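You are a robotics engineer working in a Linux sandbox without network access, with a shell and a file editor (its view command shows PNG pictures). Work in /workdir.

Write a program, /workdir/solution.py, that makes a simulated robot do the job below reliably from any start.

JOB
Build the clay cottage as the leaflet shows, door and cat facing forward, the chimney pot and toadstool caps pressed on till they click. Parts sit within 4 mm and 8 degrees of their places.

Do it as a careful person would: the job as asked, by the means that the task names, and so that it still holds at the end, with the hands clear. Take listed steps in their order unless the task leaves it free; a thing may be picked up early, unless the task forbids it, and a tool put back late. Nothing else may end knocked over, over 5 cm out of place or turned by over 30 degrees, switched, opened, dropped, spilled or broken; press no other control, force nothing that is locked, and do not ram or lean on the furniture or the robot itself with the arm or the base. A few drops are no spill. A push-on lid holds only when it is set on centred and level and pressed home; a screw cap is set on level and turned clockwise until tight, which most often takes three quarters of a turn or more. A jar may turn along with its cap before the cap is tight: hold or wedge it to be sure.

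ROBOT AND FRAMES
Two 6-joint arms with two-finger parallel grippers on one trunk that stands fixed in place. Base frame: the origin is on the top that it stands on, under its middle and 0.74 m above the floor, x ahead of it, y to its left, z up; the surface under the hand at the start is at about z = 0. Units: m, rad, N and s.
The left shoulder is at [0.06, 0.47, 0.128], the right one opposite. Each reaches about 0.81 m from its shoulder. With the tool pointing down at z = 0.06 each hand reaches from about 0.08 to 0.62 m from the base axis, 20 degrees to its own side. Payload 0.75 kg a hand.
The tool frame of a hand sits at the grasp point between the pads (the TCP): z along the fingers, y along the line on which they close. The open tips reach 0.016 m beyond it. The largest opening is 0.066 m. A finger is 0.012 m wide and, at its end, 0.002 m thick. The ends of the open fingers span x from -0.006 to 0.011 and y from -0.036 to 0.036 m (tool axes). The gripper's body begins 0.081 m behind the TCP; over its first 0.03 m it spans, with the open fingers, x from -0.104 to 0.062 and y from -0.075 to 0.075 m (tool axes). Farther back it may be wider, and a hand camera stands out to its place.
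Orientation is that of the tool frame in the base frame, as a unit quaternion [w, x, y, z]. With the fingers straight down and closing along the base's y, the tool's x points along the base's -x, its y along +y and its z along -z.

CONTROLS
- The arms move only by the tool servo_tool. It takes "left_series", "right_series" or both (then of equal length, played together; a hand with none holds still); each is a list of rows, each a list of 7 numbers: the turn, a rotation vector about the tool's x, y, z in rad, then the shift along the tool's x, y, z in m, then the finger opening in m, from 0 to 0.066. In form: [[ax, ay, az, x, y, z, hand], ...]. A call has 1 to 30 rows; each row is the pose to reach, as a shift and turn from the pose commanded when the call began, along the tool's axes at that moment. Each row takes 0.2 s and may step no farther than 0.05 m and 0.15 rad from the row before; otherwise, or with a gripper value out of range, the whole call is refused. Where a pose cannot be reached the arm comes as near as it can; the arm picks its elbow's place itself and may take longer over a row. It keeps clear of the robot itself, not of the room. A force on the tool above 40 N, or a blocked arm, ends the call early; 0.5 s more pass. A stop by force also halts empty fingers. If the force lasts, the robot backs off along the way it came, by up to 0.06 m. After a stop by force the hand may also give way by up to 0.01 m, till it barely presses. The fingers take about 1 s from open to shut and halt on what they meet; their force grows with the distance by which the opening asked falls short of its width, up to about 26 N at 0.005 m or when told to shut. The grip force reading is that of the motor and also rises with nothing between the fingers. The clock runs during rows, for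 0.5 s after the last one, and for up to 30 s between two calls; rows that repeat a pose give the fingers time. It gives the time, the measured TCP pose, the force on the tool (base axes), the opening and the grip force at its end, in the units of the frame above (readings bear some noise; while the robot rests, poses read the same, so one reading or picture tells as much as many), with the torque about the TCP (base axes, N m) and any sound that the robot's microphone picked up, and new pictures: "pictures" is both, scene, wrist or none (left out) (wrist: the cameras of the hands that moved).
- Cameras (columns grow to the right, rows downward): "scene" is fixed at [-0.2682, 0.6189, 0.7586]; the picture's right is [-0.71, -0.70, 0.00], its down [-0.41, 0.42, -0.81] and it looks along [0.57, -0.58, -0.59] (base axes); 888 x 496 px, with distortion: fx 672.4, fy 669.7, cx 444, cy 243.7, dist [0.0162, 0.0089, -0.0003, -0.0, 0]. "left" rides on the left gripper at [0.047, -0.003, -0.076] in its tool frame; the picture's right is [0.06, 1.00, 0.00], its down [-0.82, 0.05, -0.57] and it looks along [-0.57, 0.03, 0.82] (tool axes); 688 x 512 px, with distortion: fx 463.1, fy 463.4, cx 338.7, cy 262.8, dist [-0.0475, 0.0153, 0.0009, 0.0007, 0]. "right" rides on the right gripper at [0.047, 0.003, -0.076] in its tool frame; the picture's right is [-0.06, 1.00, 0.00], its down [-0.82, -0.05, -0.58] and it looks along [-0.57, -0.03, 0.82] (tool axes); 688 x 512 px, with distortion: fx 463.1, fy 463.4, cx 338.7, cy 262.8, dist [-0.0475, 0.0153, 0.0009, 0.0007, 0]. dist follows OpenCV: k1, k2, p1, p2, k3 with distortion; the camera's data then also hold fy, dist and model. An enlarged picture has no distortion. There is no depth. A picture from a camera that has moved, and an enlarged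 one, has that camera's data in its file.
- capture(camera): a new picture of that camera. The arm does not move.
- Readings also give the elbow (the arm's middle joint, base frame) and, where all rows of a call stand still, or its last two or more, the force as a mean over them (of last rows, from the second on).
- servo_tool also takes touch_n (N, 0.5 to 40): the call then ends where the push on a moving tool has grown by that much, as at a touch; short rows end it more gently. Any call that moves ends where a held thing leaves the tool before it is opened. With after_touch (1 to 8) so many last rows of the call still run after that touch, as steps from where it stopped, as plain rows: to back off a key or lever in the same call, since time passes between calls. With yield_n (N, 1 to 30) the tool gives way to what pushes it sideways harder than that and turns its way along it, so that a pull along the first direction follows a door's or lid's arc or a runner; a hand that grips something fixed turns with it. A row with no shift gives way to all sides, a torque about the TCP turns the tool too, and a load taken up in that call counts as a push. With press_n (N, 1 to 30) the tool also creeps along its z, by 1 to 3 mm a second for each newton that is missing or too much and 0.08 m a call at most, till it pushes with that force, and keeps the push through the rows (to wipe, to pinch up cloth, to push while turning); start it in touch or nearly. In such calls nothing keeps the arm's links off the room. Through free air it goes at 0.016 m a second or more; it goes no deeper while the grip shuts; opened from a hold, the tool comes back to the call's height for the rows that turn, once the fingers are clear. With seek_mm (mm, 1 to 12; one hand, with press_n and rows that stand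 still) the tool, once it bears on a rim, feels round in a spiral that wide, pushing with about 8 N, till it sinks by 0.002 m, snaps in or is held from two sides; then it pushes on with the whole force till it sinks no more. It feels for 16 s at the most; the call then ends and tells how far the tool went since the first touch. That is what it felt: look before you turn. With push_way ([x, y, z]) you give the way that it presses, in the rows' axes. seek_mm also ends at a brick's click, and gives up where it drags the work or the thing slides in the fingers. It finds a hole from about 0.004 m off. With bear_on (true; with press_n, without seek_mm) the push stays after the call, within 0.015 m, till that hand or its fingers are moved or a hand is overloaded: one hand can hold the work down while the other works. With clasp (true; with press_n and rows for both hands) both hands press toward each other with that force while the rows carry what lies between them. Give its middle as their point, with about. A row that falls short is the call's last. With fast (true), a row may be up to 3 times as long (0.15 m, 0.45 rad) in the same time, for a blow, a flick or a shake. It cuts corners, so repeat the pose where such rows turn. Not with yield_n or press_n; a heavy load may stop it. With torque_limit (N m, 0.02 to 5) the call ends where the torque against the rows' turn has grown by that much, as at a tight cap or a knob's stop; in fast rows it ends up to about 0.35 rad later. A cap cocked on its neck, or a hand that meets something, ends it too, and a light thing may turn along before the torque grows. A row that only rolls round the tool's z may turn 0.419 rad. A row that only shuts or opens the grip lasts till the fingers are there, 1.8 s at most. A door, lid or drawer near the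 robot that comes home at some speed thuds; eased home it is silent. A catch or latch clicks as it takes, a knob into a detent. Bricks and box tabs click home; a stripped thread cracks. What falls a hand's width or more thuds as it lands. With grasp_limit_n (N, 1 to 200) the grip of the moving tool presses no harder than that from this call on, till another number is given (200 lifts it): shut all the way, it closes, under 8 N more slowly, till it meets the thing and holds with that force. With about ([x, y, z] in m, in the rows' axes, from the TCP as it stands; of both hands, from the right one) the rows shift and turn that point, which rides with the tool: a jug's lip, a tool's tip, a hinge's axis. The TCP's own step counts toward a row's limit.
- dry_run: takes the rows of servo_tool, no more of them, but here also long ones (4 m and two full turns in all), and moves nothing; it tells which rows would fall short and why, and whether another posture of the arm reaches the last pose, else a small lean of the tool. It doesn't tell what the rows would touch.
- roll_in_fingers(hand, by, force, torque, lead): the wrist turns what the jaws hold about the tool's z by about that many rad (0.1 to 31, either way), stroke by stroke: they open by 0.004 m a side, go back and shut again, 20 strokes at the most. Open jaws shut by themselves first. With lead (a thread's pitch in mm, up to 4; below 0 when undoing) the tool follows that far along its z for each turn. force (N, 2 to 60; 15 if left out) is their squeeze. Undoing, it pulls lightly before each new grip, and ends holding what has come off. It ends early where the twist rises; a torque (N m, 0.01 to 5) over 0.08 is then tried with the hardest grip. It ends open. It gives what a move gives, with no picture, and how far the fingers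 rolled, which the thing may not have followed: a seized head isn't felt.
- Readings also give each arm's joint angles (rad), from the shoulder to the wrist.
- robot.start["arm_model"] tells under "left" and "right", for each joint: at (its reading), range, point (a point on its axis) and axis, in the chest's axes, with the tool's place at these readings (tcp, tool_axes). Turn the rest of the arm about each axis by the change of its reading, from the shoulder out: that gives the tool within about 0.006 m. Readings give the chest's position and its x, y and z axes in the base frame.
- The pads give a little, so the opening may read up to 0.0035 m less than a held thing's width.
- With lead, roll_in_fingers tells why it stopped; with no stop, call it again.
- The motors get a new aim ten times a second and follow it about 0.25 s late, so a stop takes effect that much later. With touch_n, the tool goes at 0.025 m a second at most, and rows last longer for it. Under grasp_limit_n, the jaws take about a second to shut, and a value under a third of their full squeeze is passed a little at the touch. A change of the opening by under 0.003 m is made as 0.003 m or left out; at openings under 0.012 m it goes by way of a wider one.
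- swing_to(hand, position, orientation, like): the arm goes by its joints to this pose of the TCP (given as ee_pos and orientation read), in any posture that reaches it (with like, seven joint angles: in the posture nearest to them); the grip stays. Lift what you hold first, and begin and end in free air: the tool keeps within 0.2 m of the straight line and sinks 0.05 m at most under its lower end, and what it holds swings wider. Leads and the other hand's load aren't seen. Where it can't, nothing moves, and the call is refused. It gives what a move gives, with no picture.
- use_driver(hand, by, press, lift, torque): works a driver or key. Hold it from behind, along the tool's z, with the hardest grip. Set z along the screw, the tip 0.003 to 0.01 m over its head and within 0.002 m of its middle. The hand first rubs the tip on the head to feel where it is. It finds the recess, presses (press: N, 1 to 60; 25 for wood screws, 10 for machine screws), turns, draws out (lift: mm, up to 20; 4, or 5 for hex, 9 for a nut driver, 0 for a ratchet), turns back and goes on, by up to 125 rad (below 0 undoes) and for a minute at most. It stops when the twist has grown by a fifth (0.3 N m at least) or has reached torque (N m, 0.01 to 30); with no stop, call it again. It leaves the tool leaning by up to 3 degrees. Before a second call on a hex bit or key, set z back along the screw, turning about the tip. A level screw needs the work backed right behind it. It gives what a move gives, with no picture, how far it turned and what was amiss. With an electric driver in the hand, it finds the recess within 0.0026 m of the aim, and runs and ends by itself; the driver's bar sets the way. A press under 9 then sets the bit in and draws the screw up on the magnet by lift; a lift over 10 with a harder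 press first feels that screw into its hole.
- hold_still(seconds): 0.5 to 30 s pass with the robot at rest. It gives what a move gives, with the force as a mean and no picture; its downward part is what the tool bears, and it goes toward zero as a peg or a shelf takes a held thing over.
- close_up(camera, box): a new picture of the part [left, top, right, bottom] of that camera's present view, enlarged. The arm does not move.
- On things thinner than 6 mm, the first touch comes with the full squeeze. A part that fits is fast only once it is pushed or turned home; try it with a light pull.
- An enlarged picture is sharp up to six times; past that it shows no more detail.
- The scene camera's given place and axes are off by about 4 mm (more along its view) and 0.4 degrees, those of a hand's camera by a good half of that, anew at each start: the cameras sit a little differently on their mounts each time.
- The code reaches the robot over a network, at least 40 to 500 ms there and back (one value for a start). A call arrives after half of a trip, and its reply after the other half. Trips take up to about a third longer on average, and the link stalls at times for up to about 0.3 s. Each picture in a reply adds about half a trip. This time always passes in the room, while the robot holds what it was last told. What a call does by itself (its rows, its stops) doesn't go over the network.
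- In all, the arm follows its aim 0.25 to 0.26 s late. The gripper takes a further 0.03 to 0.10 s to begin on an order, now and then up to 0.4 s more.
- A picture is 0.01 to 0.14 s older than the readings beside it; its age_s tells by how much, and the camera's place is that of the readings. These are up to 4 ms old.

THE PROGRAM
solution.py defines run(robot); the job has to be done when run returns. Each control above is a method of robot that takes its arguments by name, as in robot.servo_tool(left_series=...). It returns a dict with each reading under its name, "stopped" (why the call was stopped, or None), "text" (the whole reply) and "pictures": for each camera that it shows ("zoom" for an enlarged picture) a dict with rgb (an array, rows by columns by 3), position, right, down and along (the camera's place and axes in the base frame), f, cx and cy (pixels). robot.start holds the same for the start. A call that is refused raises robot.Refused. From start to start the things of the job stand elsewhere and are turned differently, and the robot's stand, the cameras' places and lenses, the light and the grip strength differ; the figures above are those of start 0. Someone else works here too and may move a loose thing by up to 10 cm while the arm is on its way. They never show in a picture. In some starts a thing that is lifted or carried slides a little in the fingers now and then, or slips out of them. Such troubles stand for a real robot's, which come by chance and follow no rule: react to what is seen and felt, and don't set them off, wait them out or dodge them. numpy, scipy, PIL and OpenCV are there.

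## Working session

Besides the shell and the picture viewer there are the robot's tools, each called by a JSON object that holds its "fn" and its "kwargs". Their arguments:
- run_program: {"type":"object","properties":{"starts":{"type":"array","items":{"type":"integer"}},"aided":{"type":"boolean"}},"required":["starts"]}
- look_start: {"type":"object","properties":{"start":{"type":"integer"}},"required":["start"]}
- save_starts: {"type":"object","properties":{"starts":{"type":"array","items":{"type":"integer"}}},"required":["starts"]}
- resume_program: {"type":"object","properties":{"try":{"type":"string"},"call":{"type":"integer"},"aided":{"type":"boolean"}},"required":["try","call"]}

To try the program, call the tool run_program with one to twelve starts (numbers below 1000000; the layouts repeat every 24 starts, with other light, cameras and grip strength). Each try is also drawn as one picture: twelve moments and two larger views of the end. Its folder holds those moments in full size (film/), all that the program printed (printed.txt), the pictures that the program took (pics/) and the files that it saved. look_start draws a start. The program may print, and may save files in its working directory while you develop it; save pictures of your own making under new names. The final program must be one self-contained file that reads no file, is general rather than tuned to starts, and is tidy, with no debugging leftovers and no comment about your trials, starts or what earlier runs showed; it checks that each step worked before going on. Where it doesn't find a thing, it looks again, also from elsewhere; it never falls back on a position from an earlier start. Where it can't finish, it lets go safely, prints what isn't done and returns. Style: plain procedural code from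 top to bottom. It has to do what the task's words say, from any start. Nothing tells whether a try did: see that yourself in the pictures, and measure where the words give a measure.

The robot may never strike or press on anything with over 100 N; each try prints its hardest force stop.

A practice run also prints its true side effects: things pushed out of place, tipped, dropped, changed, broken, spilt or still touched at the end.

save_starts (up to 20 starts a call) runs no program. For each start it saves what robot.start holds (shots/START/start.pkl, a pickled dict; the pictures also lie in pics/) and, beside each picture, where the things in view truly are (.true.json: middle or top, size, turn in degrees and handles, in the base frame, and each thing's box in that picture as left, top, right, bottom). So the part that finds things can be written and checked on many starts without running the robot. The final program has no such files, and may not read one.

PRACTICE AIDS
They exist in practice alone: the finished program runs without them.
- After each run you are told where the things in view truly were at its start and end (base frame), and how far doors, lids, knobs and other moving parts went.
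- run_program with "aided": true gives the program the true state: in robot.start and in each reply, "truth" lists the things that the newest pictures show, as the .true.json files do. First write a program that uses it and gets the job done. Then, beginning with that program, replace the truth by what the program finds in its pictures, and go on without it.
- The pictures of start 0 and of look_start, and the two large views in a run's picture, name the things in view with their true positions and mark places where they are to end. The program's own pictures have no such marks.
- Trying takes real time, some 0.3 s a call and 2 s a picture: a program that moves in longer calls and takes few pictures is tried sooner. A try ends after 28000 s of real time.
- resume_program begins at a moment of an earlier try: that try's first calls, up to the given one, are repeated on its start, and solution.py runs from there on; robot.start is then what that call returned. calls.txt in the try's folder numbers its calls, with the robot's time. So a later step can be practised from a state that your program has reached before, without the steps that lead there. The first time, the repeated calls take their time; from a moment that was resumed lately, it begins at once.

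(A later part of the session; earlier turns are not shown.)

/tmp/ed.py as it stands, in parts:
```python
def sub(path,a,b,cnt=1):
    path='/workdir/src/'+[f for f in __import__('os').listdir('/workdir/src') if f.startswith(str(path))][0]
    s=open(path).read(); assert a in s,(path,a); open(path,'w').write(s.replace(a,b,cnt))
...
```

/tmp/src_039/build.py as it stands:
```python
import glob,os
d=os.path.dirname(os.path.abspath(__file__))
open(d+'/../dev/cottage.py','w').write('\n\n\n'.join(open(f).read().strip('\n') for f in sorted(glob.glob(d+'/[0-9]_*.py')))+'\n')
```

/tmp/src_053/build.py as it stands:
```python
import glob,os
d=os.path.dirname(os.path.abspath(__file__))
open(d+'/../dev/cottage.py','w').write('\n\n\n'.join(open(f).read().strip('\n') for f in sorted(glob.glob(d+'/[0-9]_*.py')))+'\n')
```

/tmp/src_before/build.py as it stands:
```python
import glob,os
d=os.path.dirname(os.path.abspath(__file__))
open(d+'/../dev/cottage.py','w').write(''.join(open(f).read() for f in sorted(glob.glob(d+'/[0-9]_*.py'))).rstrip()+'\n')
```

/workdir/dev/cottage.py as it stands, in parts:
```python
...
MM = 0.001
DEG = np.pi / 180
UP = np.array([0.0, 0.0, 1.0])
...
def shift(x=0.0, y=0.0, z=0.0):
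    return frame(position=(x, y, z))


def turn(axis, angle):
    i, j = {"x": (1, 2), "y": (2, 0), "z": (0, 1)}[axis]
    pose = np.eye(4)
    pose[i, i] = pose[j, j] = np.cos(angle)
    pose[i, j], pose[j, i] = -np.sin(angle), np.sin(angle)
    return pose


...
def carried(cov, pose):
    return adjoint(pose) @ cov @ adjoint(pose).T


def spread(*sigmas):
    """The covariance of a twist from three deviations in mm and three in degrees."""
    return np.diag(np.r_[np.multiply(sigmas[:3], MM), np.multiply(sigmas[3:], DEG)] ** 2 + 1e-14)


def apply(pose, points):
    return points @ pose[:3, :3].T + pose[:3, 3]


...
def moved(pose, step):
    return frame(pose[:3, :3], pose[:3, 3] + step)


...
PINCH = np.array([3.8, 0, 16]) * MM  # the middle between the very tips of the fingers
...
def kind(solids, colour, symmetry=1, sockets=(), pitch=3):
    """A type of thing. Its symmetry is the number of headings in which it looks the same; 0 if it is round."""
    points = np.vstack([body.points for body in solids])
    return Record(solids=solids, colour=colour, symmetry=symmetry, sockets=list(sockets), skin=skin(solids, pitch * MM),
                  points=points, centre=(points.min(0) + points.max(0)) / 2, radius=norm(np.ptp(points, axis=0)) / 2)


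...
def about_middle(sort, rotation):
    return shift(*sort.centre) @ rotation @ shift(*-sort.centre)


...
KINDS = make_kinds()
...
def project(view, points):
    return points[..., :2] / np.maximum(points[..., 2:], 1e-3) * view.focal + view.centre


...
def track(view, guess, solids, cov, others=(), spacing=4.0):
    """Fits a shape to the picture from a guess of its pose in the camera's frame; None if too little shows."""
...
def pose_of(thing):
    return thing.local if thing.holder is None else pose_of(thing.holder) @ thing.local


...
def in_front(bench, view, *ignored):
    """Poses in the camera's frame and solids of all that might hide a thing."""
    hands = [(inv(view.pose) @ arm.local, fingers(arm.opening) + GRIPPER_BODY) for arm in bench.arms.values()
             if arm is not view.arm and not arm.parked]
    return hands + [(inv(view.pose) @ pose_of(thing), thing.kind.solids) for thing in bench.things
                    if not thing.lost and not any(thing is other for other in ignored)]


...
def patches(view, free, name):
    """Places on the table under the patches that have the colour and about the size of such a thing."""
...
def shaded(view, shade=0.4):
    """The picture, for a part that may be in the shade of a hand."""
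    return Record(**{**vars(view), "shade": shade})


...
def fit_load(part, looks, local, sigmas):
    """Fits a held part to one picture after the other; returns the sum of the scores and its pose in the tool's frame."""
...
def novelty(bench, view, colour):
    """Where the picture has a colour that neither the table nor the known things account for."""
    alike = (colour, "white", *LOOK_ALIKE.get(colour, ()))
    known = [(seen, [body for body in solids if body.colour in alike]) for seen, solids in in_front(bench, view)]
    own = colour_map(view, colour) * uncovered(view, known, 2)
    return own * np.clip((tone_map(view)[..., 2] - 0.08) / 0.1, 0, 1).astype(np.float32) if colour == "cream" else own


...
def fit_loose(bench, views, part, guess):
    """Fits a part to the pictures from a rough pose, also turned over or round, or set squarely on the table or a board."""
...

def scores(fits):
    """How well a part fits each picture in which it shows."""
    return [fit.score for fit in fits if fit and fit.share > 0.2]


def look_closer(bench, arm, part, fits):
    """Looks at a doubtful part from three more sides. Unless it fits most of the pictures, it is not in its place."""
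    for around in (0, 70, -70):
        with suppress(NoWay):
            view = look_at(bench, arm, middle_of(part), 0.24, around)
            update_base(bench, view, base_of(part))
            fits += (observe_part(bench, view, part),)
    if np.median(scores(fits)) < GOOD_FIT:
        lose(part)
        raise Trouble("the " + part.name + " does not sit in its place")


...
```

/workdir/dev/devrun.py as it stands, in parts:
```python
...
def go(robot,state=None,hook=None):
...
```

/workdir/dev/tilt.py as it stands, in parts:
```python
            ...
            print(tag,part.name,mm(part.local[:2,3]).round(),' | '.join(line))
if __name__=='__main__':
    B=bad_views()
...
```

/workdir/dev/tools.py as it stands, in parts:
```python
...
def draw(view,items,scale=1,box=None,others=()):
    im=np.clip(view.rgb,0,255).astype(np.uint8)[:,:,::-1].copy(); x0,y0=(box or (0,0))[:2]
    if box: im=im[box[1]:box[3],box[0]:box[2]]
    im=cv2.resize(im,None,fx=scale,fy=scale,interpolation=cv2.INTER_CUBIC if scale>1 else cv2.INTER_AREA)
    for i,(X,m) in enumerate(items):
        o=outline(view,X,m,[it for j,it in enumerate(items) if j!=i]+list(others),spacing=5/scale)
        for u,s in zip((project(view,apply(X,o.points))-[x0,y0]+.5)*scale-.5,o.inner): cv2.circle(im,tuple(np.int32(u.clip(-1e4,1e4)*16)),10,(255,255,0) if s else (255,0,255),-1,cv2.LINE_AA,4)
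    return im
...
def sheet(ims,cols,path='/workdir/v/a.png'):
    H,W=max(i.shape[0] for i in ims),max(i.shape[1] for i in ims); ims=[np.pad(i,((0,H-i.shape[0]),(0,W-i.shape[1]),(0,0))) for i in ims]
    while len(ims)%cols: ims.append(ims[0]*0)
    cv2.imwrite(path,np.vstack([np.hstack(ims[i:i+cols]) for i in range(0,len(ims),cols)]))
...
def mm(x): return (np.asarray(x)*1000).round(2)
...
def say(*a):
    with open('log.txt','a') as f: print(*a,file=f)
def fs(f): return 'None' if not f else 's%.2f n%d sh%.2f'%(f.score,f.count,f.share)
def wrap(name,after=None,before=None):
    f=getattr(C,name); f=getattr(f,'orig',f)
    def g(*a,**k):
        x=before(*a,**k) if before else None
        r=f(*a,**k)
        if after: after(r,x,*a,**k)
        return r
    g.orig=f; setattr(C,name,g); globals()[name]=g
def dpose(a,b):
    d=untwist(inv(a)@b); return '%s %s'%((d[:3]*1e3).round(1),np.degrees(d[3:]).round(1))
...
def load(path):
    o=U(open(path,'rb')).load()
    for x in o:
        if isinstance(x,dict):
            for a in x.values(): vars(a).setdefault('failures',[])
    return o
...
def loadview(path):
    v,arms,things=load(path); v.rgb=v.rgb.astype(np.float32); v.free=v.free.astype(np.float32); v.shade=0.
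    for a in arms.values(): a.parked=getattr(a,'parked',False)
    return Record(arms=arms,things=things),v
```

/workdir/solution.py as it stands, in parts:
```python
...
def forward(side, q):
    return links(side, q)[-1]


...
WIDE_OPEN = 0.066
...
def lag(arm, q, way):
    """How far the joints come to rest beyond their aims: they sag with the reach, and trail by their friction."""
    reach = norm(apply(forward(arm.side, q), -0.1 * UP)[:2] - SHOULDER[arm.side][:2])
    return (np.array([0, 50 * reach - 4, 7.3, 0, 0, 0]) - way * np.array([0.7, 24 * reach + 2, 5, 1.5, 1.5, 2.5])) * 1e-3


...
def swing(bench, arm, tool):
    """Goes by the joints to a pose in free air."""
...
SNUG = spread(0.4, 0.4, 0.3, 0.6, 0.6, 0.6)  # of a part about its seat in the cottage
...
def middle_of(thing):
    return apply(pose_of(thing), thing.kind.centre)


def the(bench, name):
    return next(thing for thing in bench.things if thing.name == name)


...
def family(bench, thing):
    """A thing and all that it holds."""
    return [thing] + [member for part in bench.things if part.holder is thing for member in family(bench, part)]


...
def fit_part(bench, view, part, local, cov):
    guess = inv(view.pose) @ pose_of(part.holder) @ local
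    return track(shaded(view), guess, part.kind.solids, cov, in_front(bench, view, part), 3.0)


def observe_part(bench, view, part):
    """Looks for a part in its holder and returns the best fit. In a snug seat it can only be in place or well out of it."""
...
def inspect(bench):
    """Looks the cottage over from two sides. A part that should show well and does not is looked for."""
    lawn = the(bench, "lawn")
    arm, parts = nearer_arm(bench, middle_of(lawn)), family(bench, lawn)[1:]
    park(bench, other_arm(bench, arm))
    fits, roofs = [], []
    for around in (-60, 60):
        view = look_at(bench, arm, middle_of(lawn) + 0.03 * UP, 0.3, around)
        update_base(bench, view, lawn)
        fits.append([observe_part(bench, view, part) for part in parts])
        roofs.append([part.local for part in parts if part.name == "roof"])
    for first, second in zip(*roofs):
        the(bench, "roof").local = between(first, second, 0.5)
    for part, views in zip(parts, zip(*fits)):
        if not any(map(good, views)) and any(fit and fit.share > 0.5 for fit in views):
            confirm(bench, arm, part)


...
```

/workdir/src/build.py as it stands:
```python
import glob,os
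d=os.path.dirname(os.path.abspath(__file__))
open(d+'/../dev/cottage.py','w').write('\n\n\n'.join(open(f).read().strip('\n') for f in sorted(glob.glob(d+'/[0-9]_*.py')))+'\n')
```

```bash
cd /workdir; grep -v "glide\|    obs\|None" runs/059_start116/log.txt | cut -c1-200 | head -90; cp dev/cottage_055.py solution.py
```

```text
  inspect #675
   snap #677 right
    part fence s0.37 n81 sh0.44 [0. 0. 0.] [0. 0. 0.]
    part fence s0.51 n72 sh0.42 [0. 0. 0.] [0. 0. 0.]
    part roof s0.74 n292 sh0.49 [-0.   0.5 -1. ] [ 0.5  0.  -0.1]
    part pot s0.65 n65 sh0.77 [0. 0. 0.] [0. 0. 0.]
    part cat s0.55 n81 sh0.45 [0. 0. 0.] [0. 0. 0.]
    part cap s0.66 n49 sh0.61 [0. 0. 0.] [0. 0. 0.]
    part cap s0.64 n53 sh0.62 [0. 0. 0.] [0. 0. 0.]
   snap #679 right
    part fence s0.13 n73 sh0.43 [0. 0. 0.] [0. 0. 0.]
    part fence s0.33 n78 sh0.43 [0. 0. 0.] [0. 0. 0.]
    part roof s0.73 n307 sh0.53 [-0.4 -1.  -0.1] [-0.4 -0.8  0.3]
    part pot s0.62 n69 sh0.74 [0. 0. 0.] [0. 0. 0.]
    part cat s0.52 n82 sh0.44 [0. 0. 0.] [0. 0. 0.]
    part cap s0.63 n63 sh0.61 [0. 0. 0.] [0. 0. 0.]
    part cap s0.62 n62 sh0.60 [0. 0. 0.] [0. 0. 0.]
   snap #681 right
    part fence s0.30 n98 sh0.44 [0. 0. 0.] [0. 0. 0.]
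   snap #683 right
    part fence s0.41 n92 sh0.42 [-0.6 -5.5 -0.3] [-7.4 -0.8  2.4]
   snap #685 right
    part fence s0.27 n109 sh0.45 [-1.7  3.6  0.1] [ 1.   6.5 -8.7]
  INSPECTED [('fence', [-0.6, 0.0, -1.0], np.float64(10.6)), ('roof', [-0.4, -0.0, -1.0], np.float64(0.4))]
BRING ['fence'] #685
 plan fence right cost 4.3 grip 10.0 to lawn [-66. -62.   5.] cpu 1.4
  pick fence #685 t=1143
   snap #688 right
    part fence s0.27 n169 sh0.43 [-0.  0. -0.] [ 0.  0. -0.]
   snap #696 right
    load fence False w44.6 | 0.00 [-0. -0. -0.] [0. 0. 0.]
 TROUBLE #696 the fence may have slid in the fingers
BRING ['fence'] #697
  examine #697
   snap #700 right
   snap #701 left
    SIDE fence False [-0. -0. -0.] [0. 0. 0.] [0.0, 0.45, 0.45, 0.3, 0.3]
   snap #705 right
   snap #706 left
    SIDE fence False [-0. -0. -0.] [0. 0. 0.] [0.0, 0.28, 0.28, 0.23, 0.19]
   snap #711 right
   snap #712 left
    SIDE fence False [-0. -0. -0.] [0. 0. 0.] [0.0, 0.31, 0.31, 0.28, 0.28]
 plan fence right cost 1.7 grip 10.0 to lawn [-66. -62.   5.] cpu 0.1
  put fence #713 t=1200
   snap #716 right
    load fence False w44.3 | 0.00 [-0. -0. -0.] [0. 0. 0.]
 TROUBLE #716 the fence may have slid in the fingers
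BRING ['fence'] #717
  examine #717
   snap #720 right
   snap #721 left
    SIDE fence False [-0. -0. -0.] [0. 0. 0.] [0.0, 0.46, 0.46, 0.31, 0.31]
   snap #725 right
   snap #726 left
    SIDE fence False [-0. -0. -0.] [0. 0. 0.] [0.0, 0.21, 0.26, 0.26, 0.18]
   snap #731 right
   snap #732 left
    SIDE fence False [-0. -0. -0.] [0. 0. 0.] [0.0, 0.31, 0.31, 0.29, 0.29]
 plan fence right cost 1.7 grip 10.0 to lawn [-66. -62.   5.] cpu 0.1
  put fence #733 t=1243
   snap #736 right
    load fence False w44.3 | 0.00 [-0. -0. -0.] [0. 0. 0.]
 TROUBLE #736 the fence may have slid in the fingers
BRING ['fence'] #737
  examine #737
   snap #740 right
   snap #741 left
    SIDE fence False [-0. -0. -0.] [0. 0. 0.] [0.0, 0.51, 0.51, 0.34, 0.34]
   snap #745 right
   snap #746 left
    SIDE fence False [-0. -0. -0.] [0. 0. 0.] [0.0, 0.27, 0.27, 0.22, 0.2]
   snap #751 right
   snap #752 left
    SIDE fence False [-0. -0. -0.] [0. 0. 0.] [0.0, 0.31, 0.31, 0.29, 0.29]
 plan fence right cost 1.7 grip 10.0 to lawn [-66. -62.   5.] cpu 0.1
  put fence #753 t=1285
   snap #756 right
    load fence False w44.3 | 0.00 [-0. -0. -0.] [0. 0. 0.]
   snap #759 right
    load fence False w44.0 | 0.00 [-0. -0. -0.] [0. 0. 0.]
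   lower True
   snap #771 right
    part fence s0.05 n154 sh0.44 [0. 0. 0.] [0. 0. 0.]
   snap #774 right
    part fence s0.04 n86 sh0.39 [0. 0. 0.] [0. 0. 0.]
   snap #776 right
    part fence s0.05 n92 sh0.42 [0. 0. 0.] [0. 0. 0.]
   snap #778 right
    part fence s0.03 n102 sh0.45 [0. 0. 0.] [0. 0. 0.]
```

```bash
cd /workdir; grep -v "glide\|    obs\|None" runs/059_start116/log.txt | cut -c1-200 | sed -n '91,170p'; grep -n "glide #6[89]\|glide #76\|glide #770" runs/059_start116/log.txt | cut -c1-170
python3 - <<'E'
import sys; sys.path.insert(0,'/workdir/dev')
from tools import *
ims=[]
for n in (683,685,688,696,701,759,771,774):
    b,v=loadview('/workdir/runs/059_start116/ov/%d.pkl'%n)
    f=[t for t in b.things if t.name=='fence'][:1]
    ims.append(cv2.resize(draw(v,[(inv(v.pose)@pose_of(t),t.kind.solids) for t in f],1),None,fx=.7,fy=.7,interpolation=cv2.INTER_AREA))
sheet(ims,4)
E
```

```text
 TROUBLE #778 the fence is not where it was put
BRING ['fence'] #778
  find fence #778 t=1326
   snap #780 right
   snap #782 right
   snap #784 right
   snap #786 right
  pick fence #786 t=1341
   snap #788 right
   snap #796 right
    load fence True w43.1 | 0.34 [-0.2  0.2  0.1] [-0.1 -0.1 -0.1] | 0.33 [-0.2 -1.5 -1. ] [-5.4 -0.1 -0. ]
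  put fence #796 t=1385
   snap #800 right
    load fence True w43.1 | 0.34 [-0.1  0.2  0.1] [-0.1 -0.3  0.1] | 0.34 [-0.1  0.4  0.3] [-0.6 -0.2  0. ]
   snap #803 right
    load fence True w43.1 | 0.47 [-0.1  0.3  0.1] [-0.1 -0.2 -0.1] | 0.47 [-0.1  0.4  0.3] [-0.5 -0.2 -0.1]
   lower True
   snap #811 right
BRING ['fence'] #811
 plan fence left cost 11.8 grip 45.0 to rack [  0.   -17.15   5.  ] cpu 9.8
  pick fence #811 t=1407
   snap #815 left
   snap #827 left
    load fence True w43.1 | 0.30 [-0.3  0.8 -0.6] [-0.3  0.1  0.1] | 0.34 [-0.1 -0.7 -6. ] [-7.5  0.   0.1]
  put fence #827 t=1443
   REFUSED #829 swing_to it found no way there; nothing moved
   snap #833 left
    load fence True w43.1 | 0.31 [-0.3  0.8 -0.8] [-0.7  0.1  0.2] | 0.31 [-0.1 -3.8 -1.8] [-7.3 -0.1  0.2]
   snap #836 left
    load fence True w43.1 | 0.31 [-0.2  0.7 -0.8] [-0.8  0.1  0.2] | 0.32 [-0.3  0.3 -2.3] [-0.6  0.1  0.2]
   lower True
   snap #855 left
    part fence s0.34 n170 sh0.44 [-1.1 -0.6 -0.1] [-0.9 -0.7  0.1]
BRING ['fence'] #855
 plan fence right cost 4.9 grip 20.0 to lawn [-66. -62.   5.] cpu 1.0
  pick fence #855 t=1487
   snap #858 right
    part fence s0.46 n259 sh0.53 [-0.1  2.1  0.2] [ 2.1  0.6 -0.2]
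   snap #870 right
    load fence True w43.1 | 0.37 [-0.2 -0.1  0.1] [-0.3 -0.1  0.1] | 0.38 [-0.2 -0.   0. ] [-0.4 -0.1  0.1]
  put fence #870 t=1513
   snap #874 right
    load fence True w43.1 | 0.53 [-0.1 -0.  -0. ] [-0.5 -0.2  0.2] | 0.53 [-0.1  0.  -0.1] [-0.6 -0.2  0.2]
   snap #877 right
    load fence True w43.1 | 0.54 [-0.1  0.  -0.1] [-0.4 -0.2  0.2] | 0.53 [-0.1  0.1 -0.2] [-0.6 -0.2  0.2]
   lower True
   snap #888 right
    part fence s0.51 n239 sh0.52 [0. 0. 0.] [0. 0. 0.]
  inspect #888
   snap #890 right
    part fence s0.57 n80 sh0.43 [0. 0. 0.] [0. 0. 0.]
    part fence s0.53 n74 sh0.43 [0. 0. 0.] [0. 0. 0.]
    part roof s0.74 n293 sh0.49 [-0.1  0.5 -0.8] [ 0.3  0.2 -0.2]
    part pot s0.65 n65 sh0.78 [0. 0. 0.] [0. 0. 0.]
    part cat s0.54 n81 sh0.45 [0. 0. 0.] [0. 0. 0.]
    part cap s0.67 n49 sh0.61 [0. 0. 0.] [0. 0. 0.]
    part cap s0.65 n53 sh0.62 [0. 0. 0.] [0. 0. 0.]
   snap #892 right
    part fence s0.30 n76 sh0.45 [0. 0. 0.] [0. 0. 0.]
    part fence s0.31 n78 sh0.43 [0. 0. 0.] [0. 0. 0.]
    part roof s0.73 n306 sh0.53 [-0.2 -0.8  0.5] [-0.6 -0.5  0.2]
    part pot s0.60 n69 sh0.74 [0. 0. 0.] [0. 0. 0.]
    part cat s0.52 n82 sh0.44 [0. 0. 0.] [0. 0. 0.]
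    part cap s0.62 n62 sh0.60 [0. 0. 0.] [0. 0. 0.]
    part cap s0.61 n62 sh0.60 [0. 0. 0.] [0. 0. 0.]
  INSPECTED [('roof', [-0.6, -0.0, -1.6], np.float64(0.5))]
The cottage is built.
58:      glide #690 free by [  0.3   0.8 -11.3] miss [-0.1  0.2  0.6] F [0.6, 1.2, 3.0] 
59:      glide #691 free by [  1.2   1.  -16.5] miss [-0.1  0.2  1.8] F [-0.1, 0.9, 2.2] 
60:      glide #692 free by [  0.9   0.8 -13.7] miss [-0.4  0.7  0.5] F [0.3, 0.6, 2.6] 
61:      glide #694 TOUCH by [ 0.  0. 19.] miss [-1.2 -0.9 -2.7] F [1.1, 0.7, -4.8] 
62:      glide #695 free by [ 0.  0. 25.] miss [-0.5 -1.3 -2. ] F [-0.4, 0.4, -4.4] 
66:      glide #697 TOUCH by [ 0.  0. 45.] miss [-0.9 -1.4 -1.4] F [0.4, 0.0, -4.6] 
122:      glide #760 free by [ 0.  -0.9 -5.2] miss [-0.5  0.4 -0. ] F [0.1, 1.7, 2.1] 
123:      glide #761 free by [ 0.5 -0.4 -3.5] miss [-0.2 -0.6  0.6] F [0.4, 1.1, 3.5] 
124:      glide #762 TOUCH by [ 0.2  0.6 -6.1] miss [-0.5  0.8 -0.2] F [1.1, 0.5, 3.1] 
125:      glide #763 TOUCH by [ 0.5 -0.8 -2.3] miss [-0.7  0.5 -0.3] F [-0.4, 2.2, 4.2] 
126:      glide #764 TOUCH by [ 0.7 -0.5 -2.2] miss [-0.4  1.   1.9] F [-1.2, 0.4, 5.6] 
127:      glide #765 TOUCH by [ 0.4 -1.  -3.9] miss [0.3 2.  2.8] F [-1.4, 0.3, 8.1] 
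128:      glide #766 TOUCH by [-0.3 -2.  -4.3] miss [0.3 2.  4. ] F [-1.1, 0.1, 10.5] 
130:      glide #768 TOUCH by [-2.6 -0.1 14.8] miss [ 1.5 -0.7 -2.3] F [0.5, 0.5, -4.1] 
131:      glide #769 TOUCH by [-6.1 -0.2 34.5] miss [ 0.3 -0.3 -2.9] F [1.1, 0.9, -4.3] 
```

View /workdir/v/a.png

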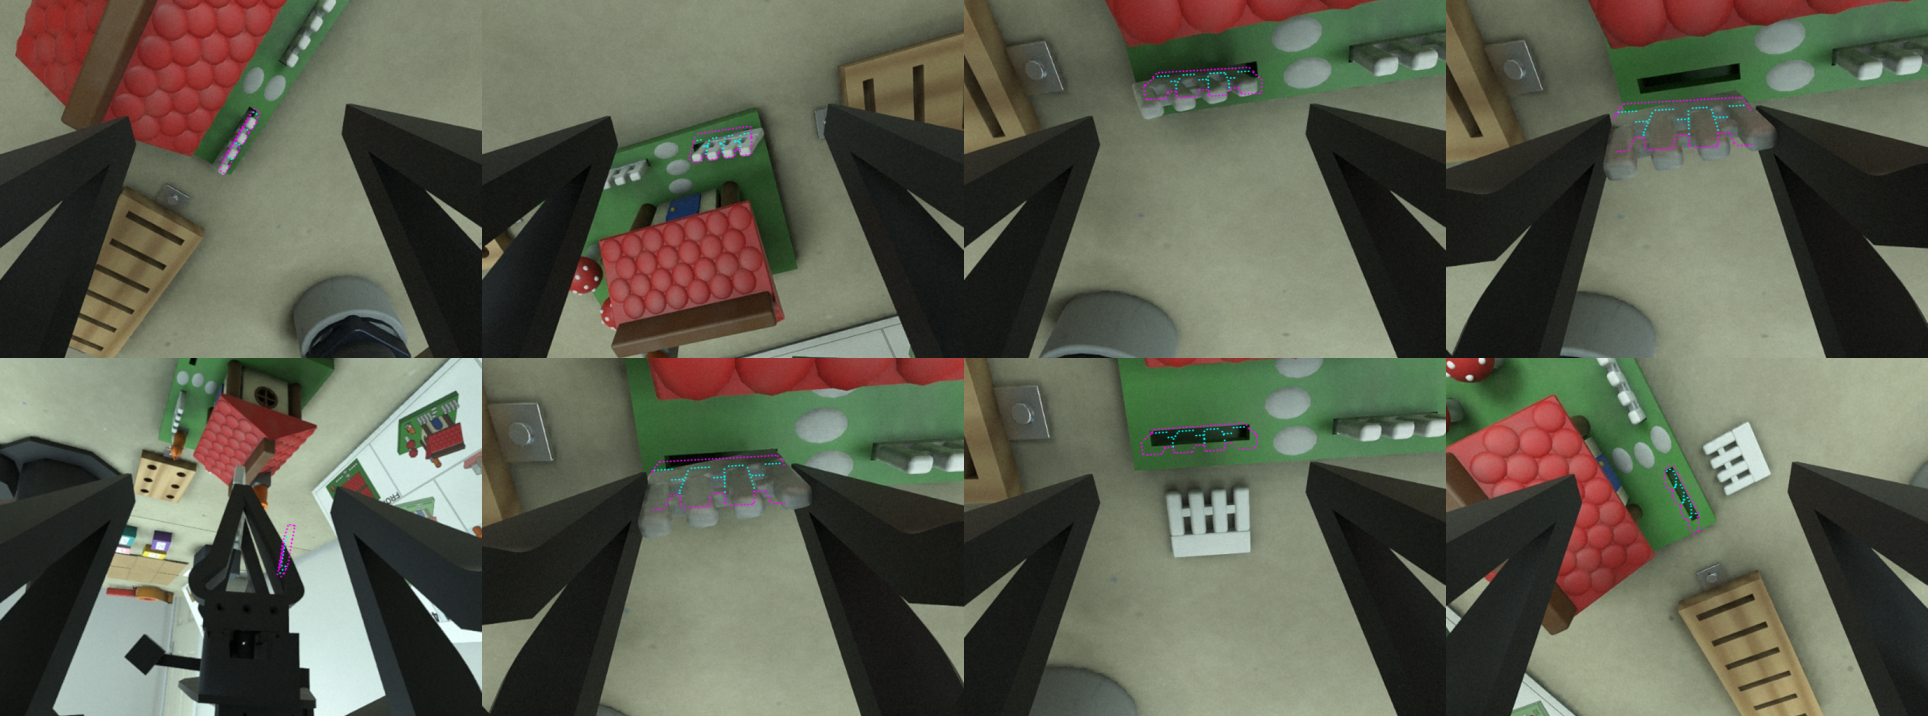

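```bash
cd /workdir; cat > /tmp/e2.py <<'E'
import sys; sys.path.insert(0,'/workdir/dev')
from ed import *
sub(8,'''def scores(fits):
''','''def seated_fit(bench, view, part):
    """How a part fits a picture in its place. Only the roof has play there."""
    return observe_part(bench, view, part) if part.name == "roof" else fit_part(bench, view, part, part.local, SNUG)


def scores(fits):
''')
sub(8,"fits += (observe_part(bench, view, part),)","fits += (seated_fit(bench, view, part),)")
sub(8,"fits.append([observe_part(bench, view, part) for part in parts])","fits.append([seated_fit(bench, view, part) for part in parts])")
E
python3 /tmp/e2.py; python3 src/build.py
cat > dev/insp2.py <<'E'
import os; os.environ['OMP_NUM_THREADS']=os.environ['OPENBLAS_NUM_THREADS']='1'
import sys; sys.path.insert(0,'/workdir/dev')
from tools import *
import collections
S=collections.defaultdict(list)
for f in sorted(glob.glob('/workdir/runs/0[345]*/log.txt')):
    d=os.path.dirname(f); k=0
    for l in open(f):
        if l.startswith('  inspect #'): k=2
        elif k and l.startswith('   snap'):
            k-=1; p=d+'/ov/%s.pkl'%l.split()[1][1:]
            if os.path.exists(p) and '059_' not in p:
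                b,v=loadview(p)
                for part in family(b,the(b,'lawn'))[1:]:
                    for s in scores([seated_fit(b,v,part)]): S[part.name].append((round(s,2),p[14:]))
for k,v in S.items(): print(k,len(v),sorted(v)[:3])
E
timeout 550 python3 dev/insp2.py
python3 - <<'E'
s=open('/workdir/dev/tools.py').read()
if "wrap('seated_fit'" not in s:
    s=s.replace("    TR=[]\n","    wrap('seated_fit',lambda r,x,bench,view,t: r and say('    seat',t.name,fs(r)))\n    wrap('settle',lambda r,x,bench,t,fit: say('    SETTLE',t.name,'%.2f'%fit.score,mm(middle_of(t)),'tilt %.0f'%np.degrees(np.arccos(fit.pose[2,2])),fit.floor,t.holder and t.holder.name))\n    TR=[]\n",1)
    open('/workdir/dev/tools.py','w').write(s)
E
cat > dev/stub_116.py <<'E'
import sys; sys.path.insert(0,'/workdir/dev')
import devrun
from tools import *
def hook(b):
    for a in b.arms.values(): a.aim=forward(a.side,a.q-lag(a,a.q,0)); a.asked=WIDE_OPEN; swing(b,a,a.local)
    C.STAGES=(C.LEAFLET,)
def run(robot): devrun.go(robot,'/workdir/v/s116/673.pkl',hook)
E
cp dev/stub_116.py solution.py
```

```text
door 92 [(0.38, '034_start66/ov/358.pkl'), (0.42, '052_start90/ov/371.pkl'), (0.47, '052_start90/ov/373.pkl')]
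wall 276 [(0.35, '052_start253/ov/437.pkl'), (0.38, '052_start90/ov/373.pkl'), (0.41, '052_start90/ov/373.pkl')]
log 367 [(0.39, '038_start82/ov/408.pkl'), (0.44, '035_start93/ov/389.pkl'), (0.44, '038_start80/ov/385.pkl')]
light 92 [(0.2, '033_start62/ov/360.pkl'), (0.29, '038_start84/ov/360.pkl'), (0.31, '034_start64/ov/392.pkl')]
roof 174 [(0.68, '038_start88/ov/507.pkl'), (0.69, '034_start71/ov/467.pkl'), (0.69, '038_start88/ov/819.pkl')]
pot 174 [(0.53, '038_start77/ov/520.pkl'), (0.53, '038_start88/ov/507.pkl'), (0.53, '038_start88/ov/819.pkl')]
fence 167 [(0.28, '035_start73/ov/727.pkl'), (0.28, '052_start212/ov/692.pkl'), (0.3, '052_start212/ov/692.pkl')]
cat 86 [(0.44, '034_start65/ov/738.pkl'), (0.44, '034_start71/ov/756.pkl'), (0.46, '034_start64/ov/818.pkl')]
cap 172 [(0.58, '033_start60/ov/798.pkl'), (0.58, '035_start94/ov/735.pkl'), (0.58, '038_start80/ov/712.pkl')]
```

{"fn": "resume_program", "kwargs": {"try": "055_start116", "call": 673}}

```text
start 116: the program ran to its end; ended at 2513 s after 571 calls; force stops 0; side effects: none; picture: runs/060_start116/film.png
truly, at the start (base frame, m): cottage lawn middle [0.266, -0.171, 0.008], turned -89.0 degrees; battery tea light middle [0.102, -0.162, 0.018], turned 154.0 degrees; blue door wall middle [0.215, 0.004, 0.039], turned 0.0 degrees; window wall middle [0.215, 0.039, 0.039], turned 0.0 degrees; window wall middle [0.215, 0.073, 0.039], turned 0.0 degrees; window wall middle [0.215, 0.107, 0.039], turned 0.0 degrees; corner log middle [0.196, -0.346, 0.039], turned -90.0 degrees; corner log middle [0.196, -0.39, 0.039], turned -90.0 degrees; corner log middle [0.244, -0.346, 0.039], turned -90.0 degrees; corner log middle [0.244, -0.39, 0.039], turned -90.0 degrees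; cottage roof middle [0.333, 0.087, 0.028], turned 168.0 degrees; toadstool stem middle [0.385, -0.248, 0.023], turned 79.0 degrees; toadstool stem middle [0.134, -0.046, 0.023], turned 119.0 degrees; picket fence middle [0.215, 0.175, 0.024], turned 0.0 degrees; picket fence middle [0.215, 0.141, 0.024], turned 0.0 degrees; cat figure middle [0.324, -0.489, 0.026], turned 137.0 degrees
truly, at the end (base frame, m): cottage lawn middle [0.266, -0.171, 0.008], turned -89.0 degrees; blue door wall middle [0.244, -0.147, 0.039], turned -89.0 degrees; window wall middle [0.28, -0.11, 0.039], turned 1.0 degrees; corner log middle [0.316, -0.109, 0.039], turned -43.0 degrees; corner log middle [0.244, -0.111, 0.039], turned -134.0 degrees; corner log middle [0.245, -0.183, 0.039], turned -119.0 degrees; cottage roof middle [0.28, -0.145, 0.094], turned -89.0 degrees; toadstool stem middle [0.271, -0.243, 0.028], turned 89.0 degrees; toadstool stem middle [0.317, -0.23, 0.028], turned -145.0 degrees; picket fence middle [0.204, -0.189, 0.024], turned -89.0 degrees; picket fence middle [0.203, -0.101, 0.03], turned -90.0 degrees; cat figure middle [0.217, -0.24, 0.031], turned -89.0 degrees; chimney pot middle [0.311, -0.181, 0.12], turned -73.0 degrees; toadstool cap middle [0.271, -0.243, 0.052], turned -125.0 degrees; toadstool cap middle [0.317, -0.23, 0.052], turned -134.0 degrees; orange t-shirt middle [0.288, 0.535, 0.022], its own corners (two of the hem, then the upper outer ends) [[0.338, 0.558, 0.003], [0.284, 0.529, 0.002], [0.256, 0.597, 0.001], [0.332, 0.42, 0.002]], the middle of its top edge [0.243, 0.5, 0.002], 22% lying open
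Stopping, because the fence is nowhere to be seen
Not done: fence
calls 571 clock 2512.7
```

```bash
cd /workdir; cp dev/cottage_055.py solution.py; grep -v "glide\|    obs\|None" runs/060_start116/log.txt | cut -c1-200 | head -70
```

```text
  inspect #675
   snap #677 right
    seat fence s0.39 n81 sh0.44
    seat fence s0.53 n72 sh0.42
    part roof s0.74 n292 sh0.49 [-0.   0.5 -1. ] [ 0.4  0.  -0.1]
    seat roof s0.74 n292 sh0.49
    seat pot s0.64 n65 sh0.77
    seat cat s0.56 n81 sh0.45
    seat cap s0.67 n49 sh0.61
    seat cap s0.66 n53 sh0.62
   snap #679 right
    seat fence s0.12 n76 sh0.45
    seat fence s0.33 n78 sh0.43
    part roof s0.73 n306 sh0.53 [-0.4 -0.9 -0.2] [-0.4 -0.8  0.2]
    seat roof s0.73 n306 sh0.53
    seat pot s0.62 n69 sh0.74
    seat cat s0.54 n81 sh0.44
    seat cap s0.64 n63 sh0.61
    seat cap s0.62 n62 sh0.60
   snap #681 right
    seat fence s0.26 n97 sh0.43
   snap #683 right
    seat fence s0.24 n100 sh0.45
   snap #685 right
    seat fence s0.15 n107 sh0.47
 TROUBLE #685 the fence does not sit in its place
BRING ['fence'] #685
  find fence #685 t=1143
   snap #687 right
   snap #689 right
   snap #691 right
   snap #693 right
 TROUBLE #693 no hand can carry the fence to its place
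BRING ['fence'] #693
  find fence #693 t=1158
   snap #695 right
   snap #697 right
   snap #699 right
   snap #701 right
   snap #703 right
   snap #705 right
   snap #707 right
   snap #709 right
   snap #711 right
   snap #713 right
   snap #715 right
   snap #717 right
   snap #719 right
   snap #721 right
   snap #723 right
   snap #725 right
   snap #727 right
   snap #729 right
   snap #732 left
   snap #734 left
   snap #736 left
   snap #738 left
   snap #740 left
   snap #743 right
   snap #745 right
   snap #747 right
   snap #751 right
   snap #753 right
   snap #755 right
   snap #757 right
   snap #759 right
   snap #761 right
   snap #763 right
   snap #765 right
   snap #768 left
```

```bash
cd /workdir; cat > dev/f116.py <<'E'
import os; os.environ['OMP_NUM_THREADS']=os.environ['OPENBLAS_NUM_THREADS']='1'
import sys; sys.path.insert(0,'/workdir/dev')
from tools import *
D='/workdir/runs/060_start116/'
def views(ns): return [loadview(D+'ov/%d.pkl'%n)[1] for n in ns]
def show(V,pose,mid,k=3):
    out=[]
    for v in V:
        c=project(v,apply(inv(v.pose),mid)).astype(int); out.append(draw(v,[(inv(v.pose)@pose,KINDS['fence'].solids)],k,(c[0]-70,c[1]-60,c[0]+70,c[1]+60)))
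    return out
if __name__=='__main__':
    arms,things=load(D+'st/693.pkl'); b=Record(arms=arms,things=things); f=[t for t in things if t.name=='fence' and t.lost][0]
    print(mm(middle_of(f)),f.local.round(3),f.floor); mid=np.array([.203,-.101,.03])
    V=views((687,689,691,693)); ims=show(V,f.local,mid)
    for v in views((695,697,699,701)):
        nov=novelty(b,v,'white'); print([mm(p).round() for p in patches(v,nov>.5,'fence')])
        c=project(v,apply(inv(v.pose),mid)).astype(int); ims.append(cv2.resize(np.dstack([(nov*255).astype(np.uint8)]*3)[c[1]-60:c[1]+60,c[0]-70:c[0]+70],None,fx=3,fy=3))
    ims+=show(views((695,697,699,701)),f.local,mid)
    sheet(ims,4)
E
python3 dev/f116.py
```

```text
[212.29 -99.08  35.5 ] [[-0.07 -1.    0.01  0.21]
 [-0.41  0.02 -0.91 -0.08]
 [ 0.91 -0.07 -0.41  0.04]
 [ 0.    0.    0.    1.  ]] None
[array([216., -94.]), array([ 210., -148.]), array([ 241., -147.]), array([ 225., -143.])]
[array([216., -96.]), array([ 210., -148.]), array([ 226., -143.]), array([ 242., -147.])]
[array([219., -99.]), array([ 210., -147.]), array([ 226., -143.]), array([ 241., -147.])]
[array([209., -98.]), array([ 226., -144.]), array([ 210., -148.])]
```

View /workdir/v/a.png

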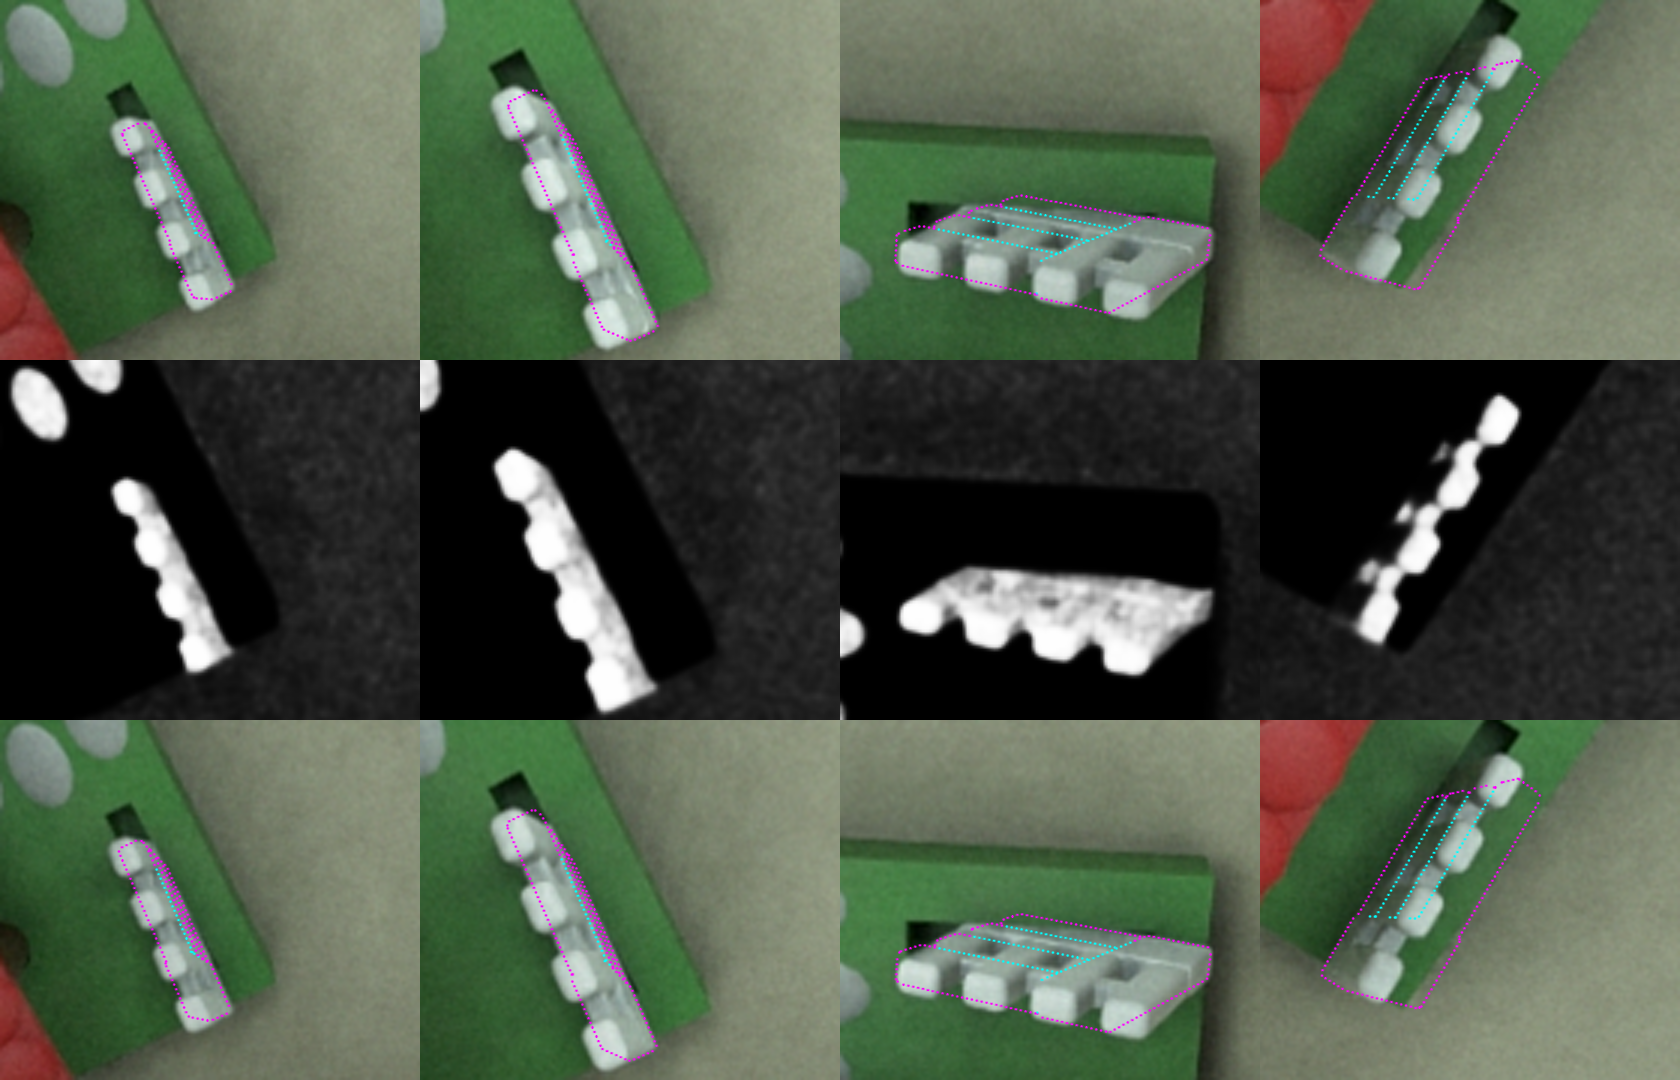

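```bash
cd /workdir; cat > dev/f116b.py <<'E'
from f116 import *
arms,things=load(D+'st/685.pkl'); b=Record(arms=arms,things=things); f=[t for t in things if t.name=='fence' and t.lost][0]; mid=np.array([.203,-.101,.03])
print(mm(middle_of(f))); ims=[]
for ns in ((687,689,691,693),(677,679,681,683,685)):
    V=views(ns); sort=f.kind; middle=middle_of(f); pivot=shift(*middle-PINCH)
    looks=[(shaded(v),inv(v.pose)@pivot,in_front(b,v,f)) for v in V]; best=None
    for lift,ax,an in [(0,'x',0),(5,'x',0),(5,'y',12),(5,'y',-12),(5,'x',12),(5,'x',-12)]:
      for way in (1,-1):
        t0=time.process_time(); local=inv(pivot)@moved(f.local@about_middle(sort,turn(ax,an*DEG)),lift*MM*UP)
        for sig in ((3.5,3.5,3.5,6,6,6),(.8,.8,.8,2,2,2)): w,local=fit_load(f,looks[::way],local,np.array(sig))
        p=pivot@local; print(ns[0],lift,ax,an,way,'%.2f'%(w/len(V)),mm(apply(p,sort.centre)).round(),dpose(f.local,p),'%.1fs'%(time.process_time()-t0))
        if not best or w>best[0]: best=w,p
    ims+=show(V[-4:],best[1],mid)
    r=fit_loose(b,V,f,f.local); print('loose',r.score,r.merit,mm(apply(r.pose,sort.centre)),dpose(f.local,r.pose))
sheet(ims,4)
E
cd dev; python3 f116b.py
```

```text
[ 214.76 -104.63   24.63]
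687 0 x 0 1 0.11 [ 209. -104.   24.] [-1.2 -9.1 -0.5] [-10.7   2.3   2.1] 0.1s
687 0 x 0 -1 0.11 [ 209. -104.   24.] [-1.2 -9.1 -0.5] [-10.7   2.3   2.1] 0.1s
687 5 x 0 1 0.12 [ 210. -105.   27.] [-1.  -8.1  3. ] [-10.3   3.1   2.1] 0.1s
687 5 x 0 -1 0.12 [ 210. -105.   27.] [-1.  -8.1  3. ] [-10.3   3.1   2.1] 0.1s
687 5 y 12 1 0.13 [ 210. -101.   26.] [-7.2 -8.5  2.4] [-10.4  11.4   1.5] 0.1s
687 5 y 12 -1 0.13 [ 210. -101.   26.] [-7.2 -8.5  2.4] [-10.4  11.4   1.5] 0.1s
687 5 y -12 1 0.11 [ 210. -108.   27.] [ 5.8 -7.7  2.5] [-9.8 -6.6  3.4] 0.1s
687 5 y -12 -1 0.11 [ 210. -108.   27.] [ 5.8 -7.7  2.5] [-9.8 -6.6  3.4] 0.1s
687 5 x 12 1 0.08 [ 214. -105.   29.] [-1.2 -1.5  4.2] [-0.8  3.5  2.1] 0.1s
687 5 x 12 -1 0.08 [ 214. -105.   29.] [-1.2 -1.5  4.2] [-0.8  3.5  2.1] 0.1s
687 5 x -12 1 0.12 [ 210. -104.   28.] [-2.1 -7.9  4.2] [-10.2   5.1   1.8] 0.1s
687 5 x -12 -1 0.12 [ 210. -104.   28.] [-2.1 -7.9  4.2] [-10.2   5.1   1.8] 0.1s
loose 0.06234763516331442 0.42724148035049436 [ 215.02 -106.99   34.81] [ 2.4  0.1 10.2] [   0.2   -0.3 -176.9]
677 0 x 0 1 0.14 [ 209. -105.   23.] [ 1.2 -8.7 -1.3] [-9.7 -1.6  3.1] 0.2s
677 0 x 0 -1 0.12 [ 209. -105.   25.] [-0.6 -9.   0.3] [-10.1   1.4   2.1] 0.1s
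677 5 x 0 1 0.12 [ 209. -106.   29.] [  1.5 -10.4   5. ] [-14.6   0.6   4.5] 0.2s
677 5 x 0 -1 0.13 [ 210. -105.   29.] [-0.8 -7.9  4.6] [-9.6  3.2  2. ] 0.2s
677 5 y 12 1 0.14 [ 210. -102.   28.] [-6.4 -8.3  3.7] [-10.3  10.9   2.4] 0.2s
677 5 y 12 -1 0.15 [ 210. -100.   27.] [-8.7 -8.2  3.2] [-9.8 13.5  1. ] 0.2s
677 5 y -12 1 0.14 [ 210. -105.   27.] [ 4.1 -8.1  3.5] [-10.3 -11.4   4.4] 0.2s
677 5 y -12 -1 0.11 [ 210. -108.   29.] [ 4.9 -7.4  4.7] [-9.2 -5.   2.9] 0.2s
677 5 x 12 1 0.10 [ 213. -104.   30.] [-0.2 -1.8  5.3] [-1.2 -0.   3. ] 0.2s
677 5 x 12 -1 0.10 [ 213. -104.   28.] [-2.5 -2.1  3.3] [-1.1  4.8  1.9] 0.2s
677 5 x -12 1 0.10 [ 209. -107.   31.] [  1.7 -10.6   7.5] [-15.6   1.2   4.6] 0.2s
677 5 x -12 -1 0.13 [ 210. -101.   30.] [-3.8 -7.8  6.1] [-9.8 -0.4  2.2] 0.2s
loose 0.06986148986568239 0.42840940356254575 [ 214.71 -107.15   33.57] [ 2.6 -0.   8.9] [   0.6    0.3 -175.5]
```

View /workdir/v/a.png

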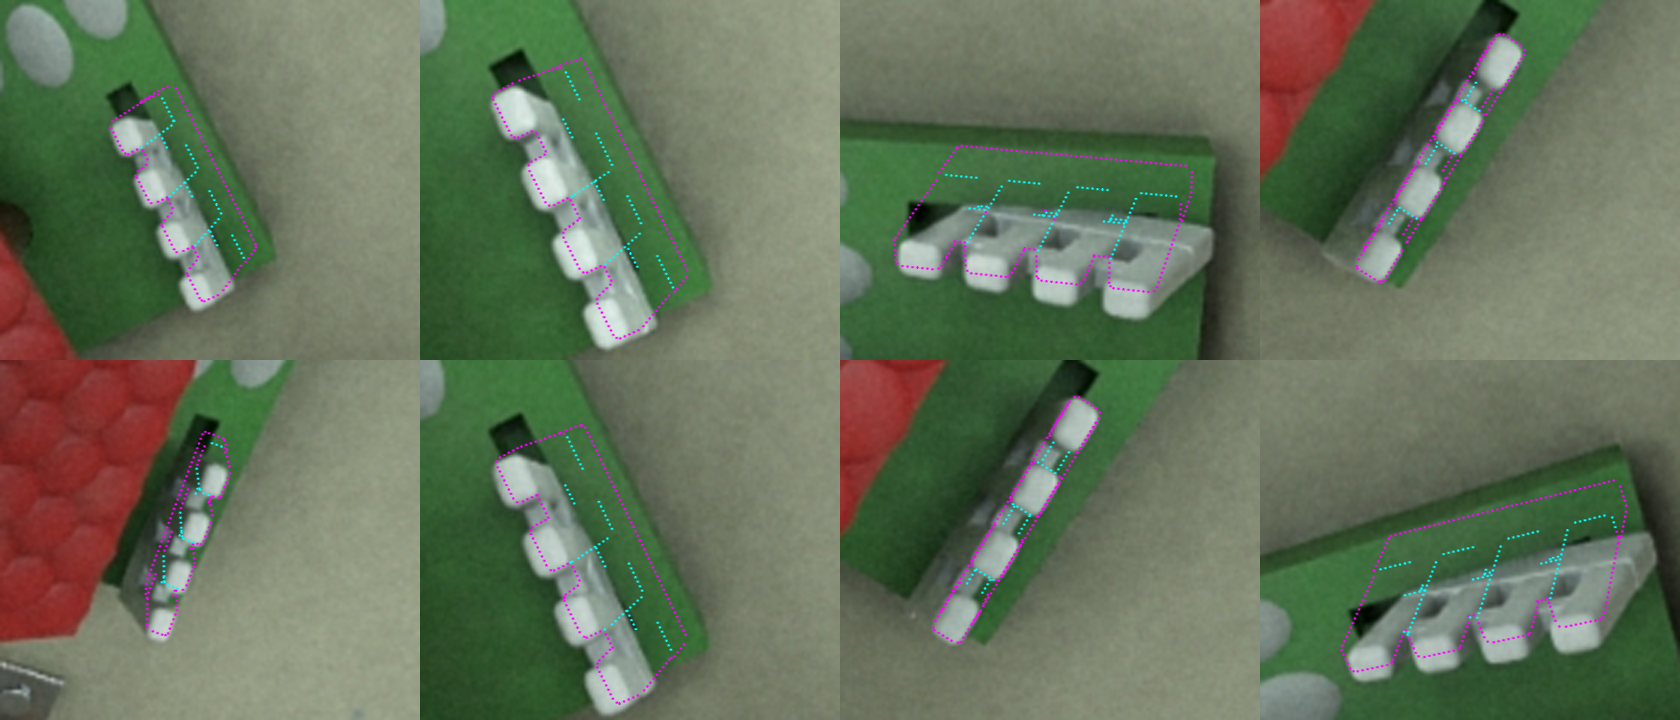

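```bash
cd /workdir; cat > dev/f116c.py <<'E'
from f116 import *
arms,things=load(D+'st/685.pkl'); b=Record(arms=arms,things=things); f=[t for t in things if t.name=='fence' and t.lost][0]; mid=np.array([.213,-.101,.03])
print(mm(the(b,'lawn').local[:3,3])); ims=[]
V=views((677,679,681,683,685,687,689,691,693)); sort=f.kind; R=[]
for along,lift,an in product((-9,-6,-3,0,6),(3,6,9),(-15,0,8,15,22)):
    p=moved(f.local@shift(x=along*MM)@about_middle(sort,turn('y',an*DEG)),lift*MM*UP)
    fits=[track(shaded(v),inv(v.pose)@p,sort.solids,carried(spread(.8,.8,.8,2,2,2),shift(*-sort.centre)),in_front(b,v,f),3.) for v in V[:5]]
    R.append((np.mean([x.score if x else 0 for x in fits]),along,lift,an,[x and round(x.score,2) for x in fits],p))
R.sort(key=lambda r:-r[0])
for r in R[:8]: print(r[:5])
sheet(show(V[:8],R[0][5],mid),4)
E
cd dev; python3 f116c.py
```

```text
[ 278.58 -168.83    0.53]
(np.float64(0.14253684638062344), -3, 3, 22, [None, 0.33, None, 0.39, None])
(np.float64(0.14191777326410837), -6, 3, 15, [None, 0.3, None, 0.41, None])
(np.float64(0.14122142320268147), -6, 3, 22, [None, 0.34, None, 0.37, None])
(np.float64(0.14121971991078794), -3, 6, 22, [None, 0.34, None, 0.36, None])
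(np.float64(0.13657892218472195), -9, 3, 15, [None, 0.31, None, 0.37, None])
(np.float64(0.13469647845865285), -3, 3, 15, [None, 0.27, None, 0.4, None])
(np.float64(0.13315356817500507), -9, 3, 22, [None, 0.32, None, 0.35, None])
(np.float64(0.13203309027830792), -9, 3, 8, [None, 0.29, None, 0.37, None])
```

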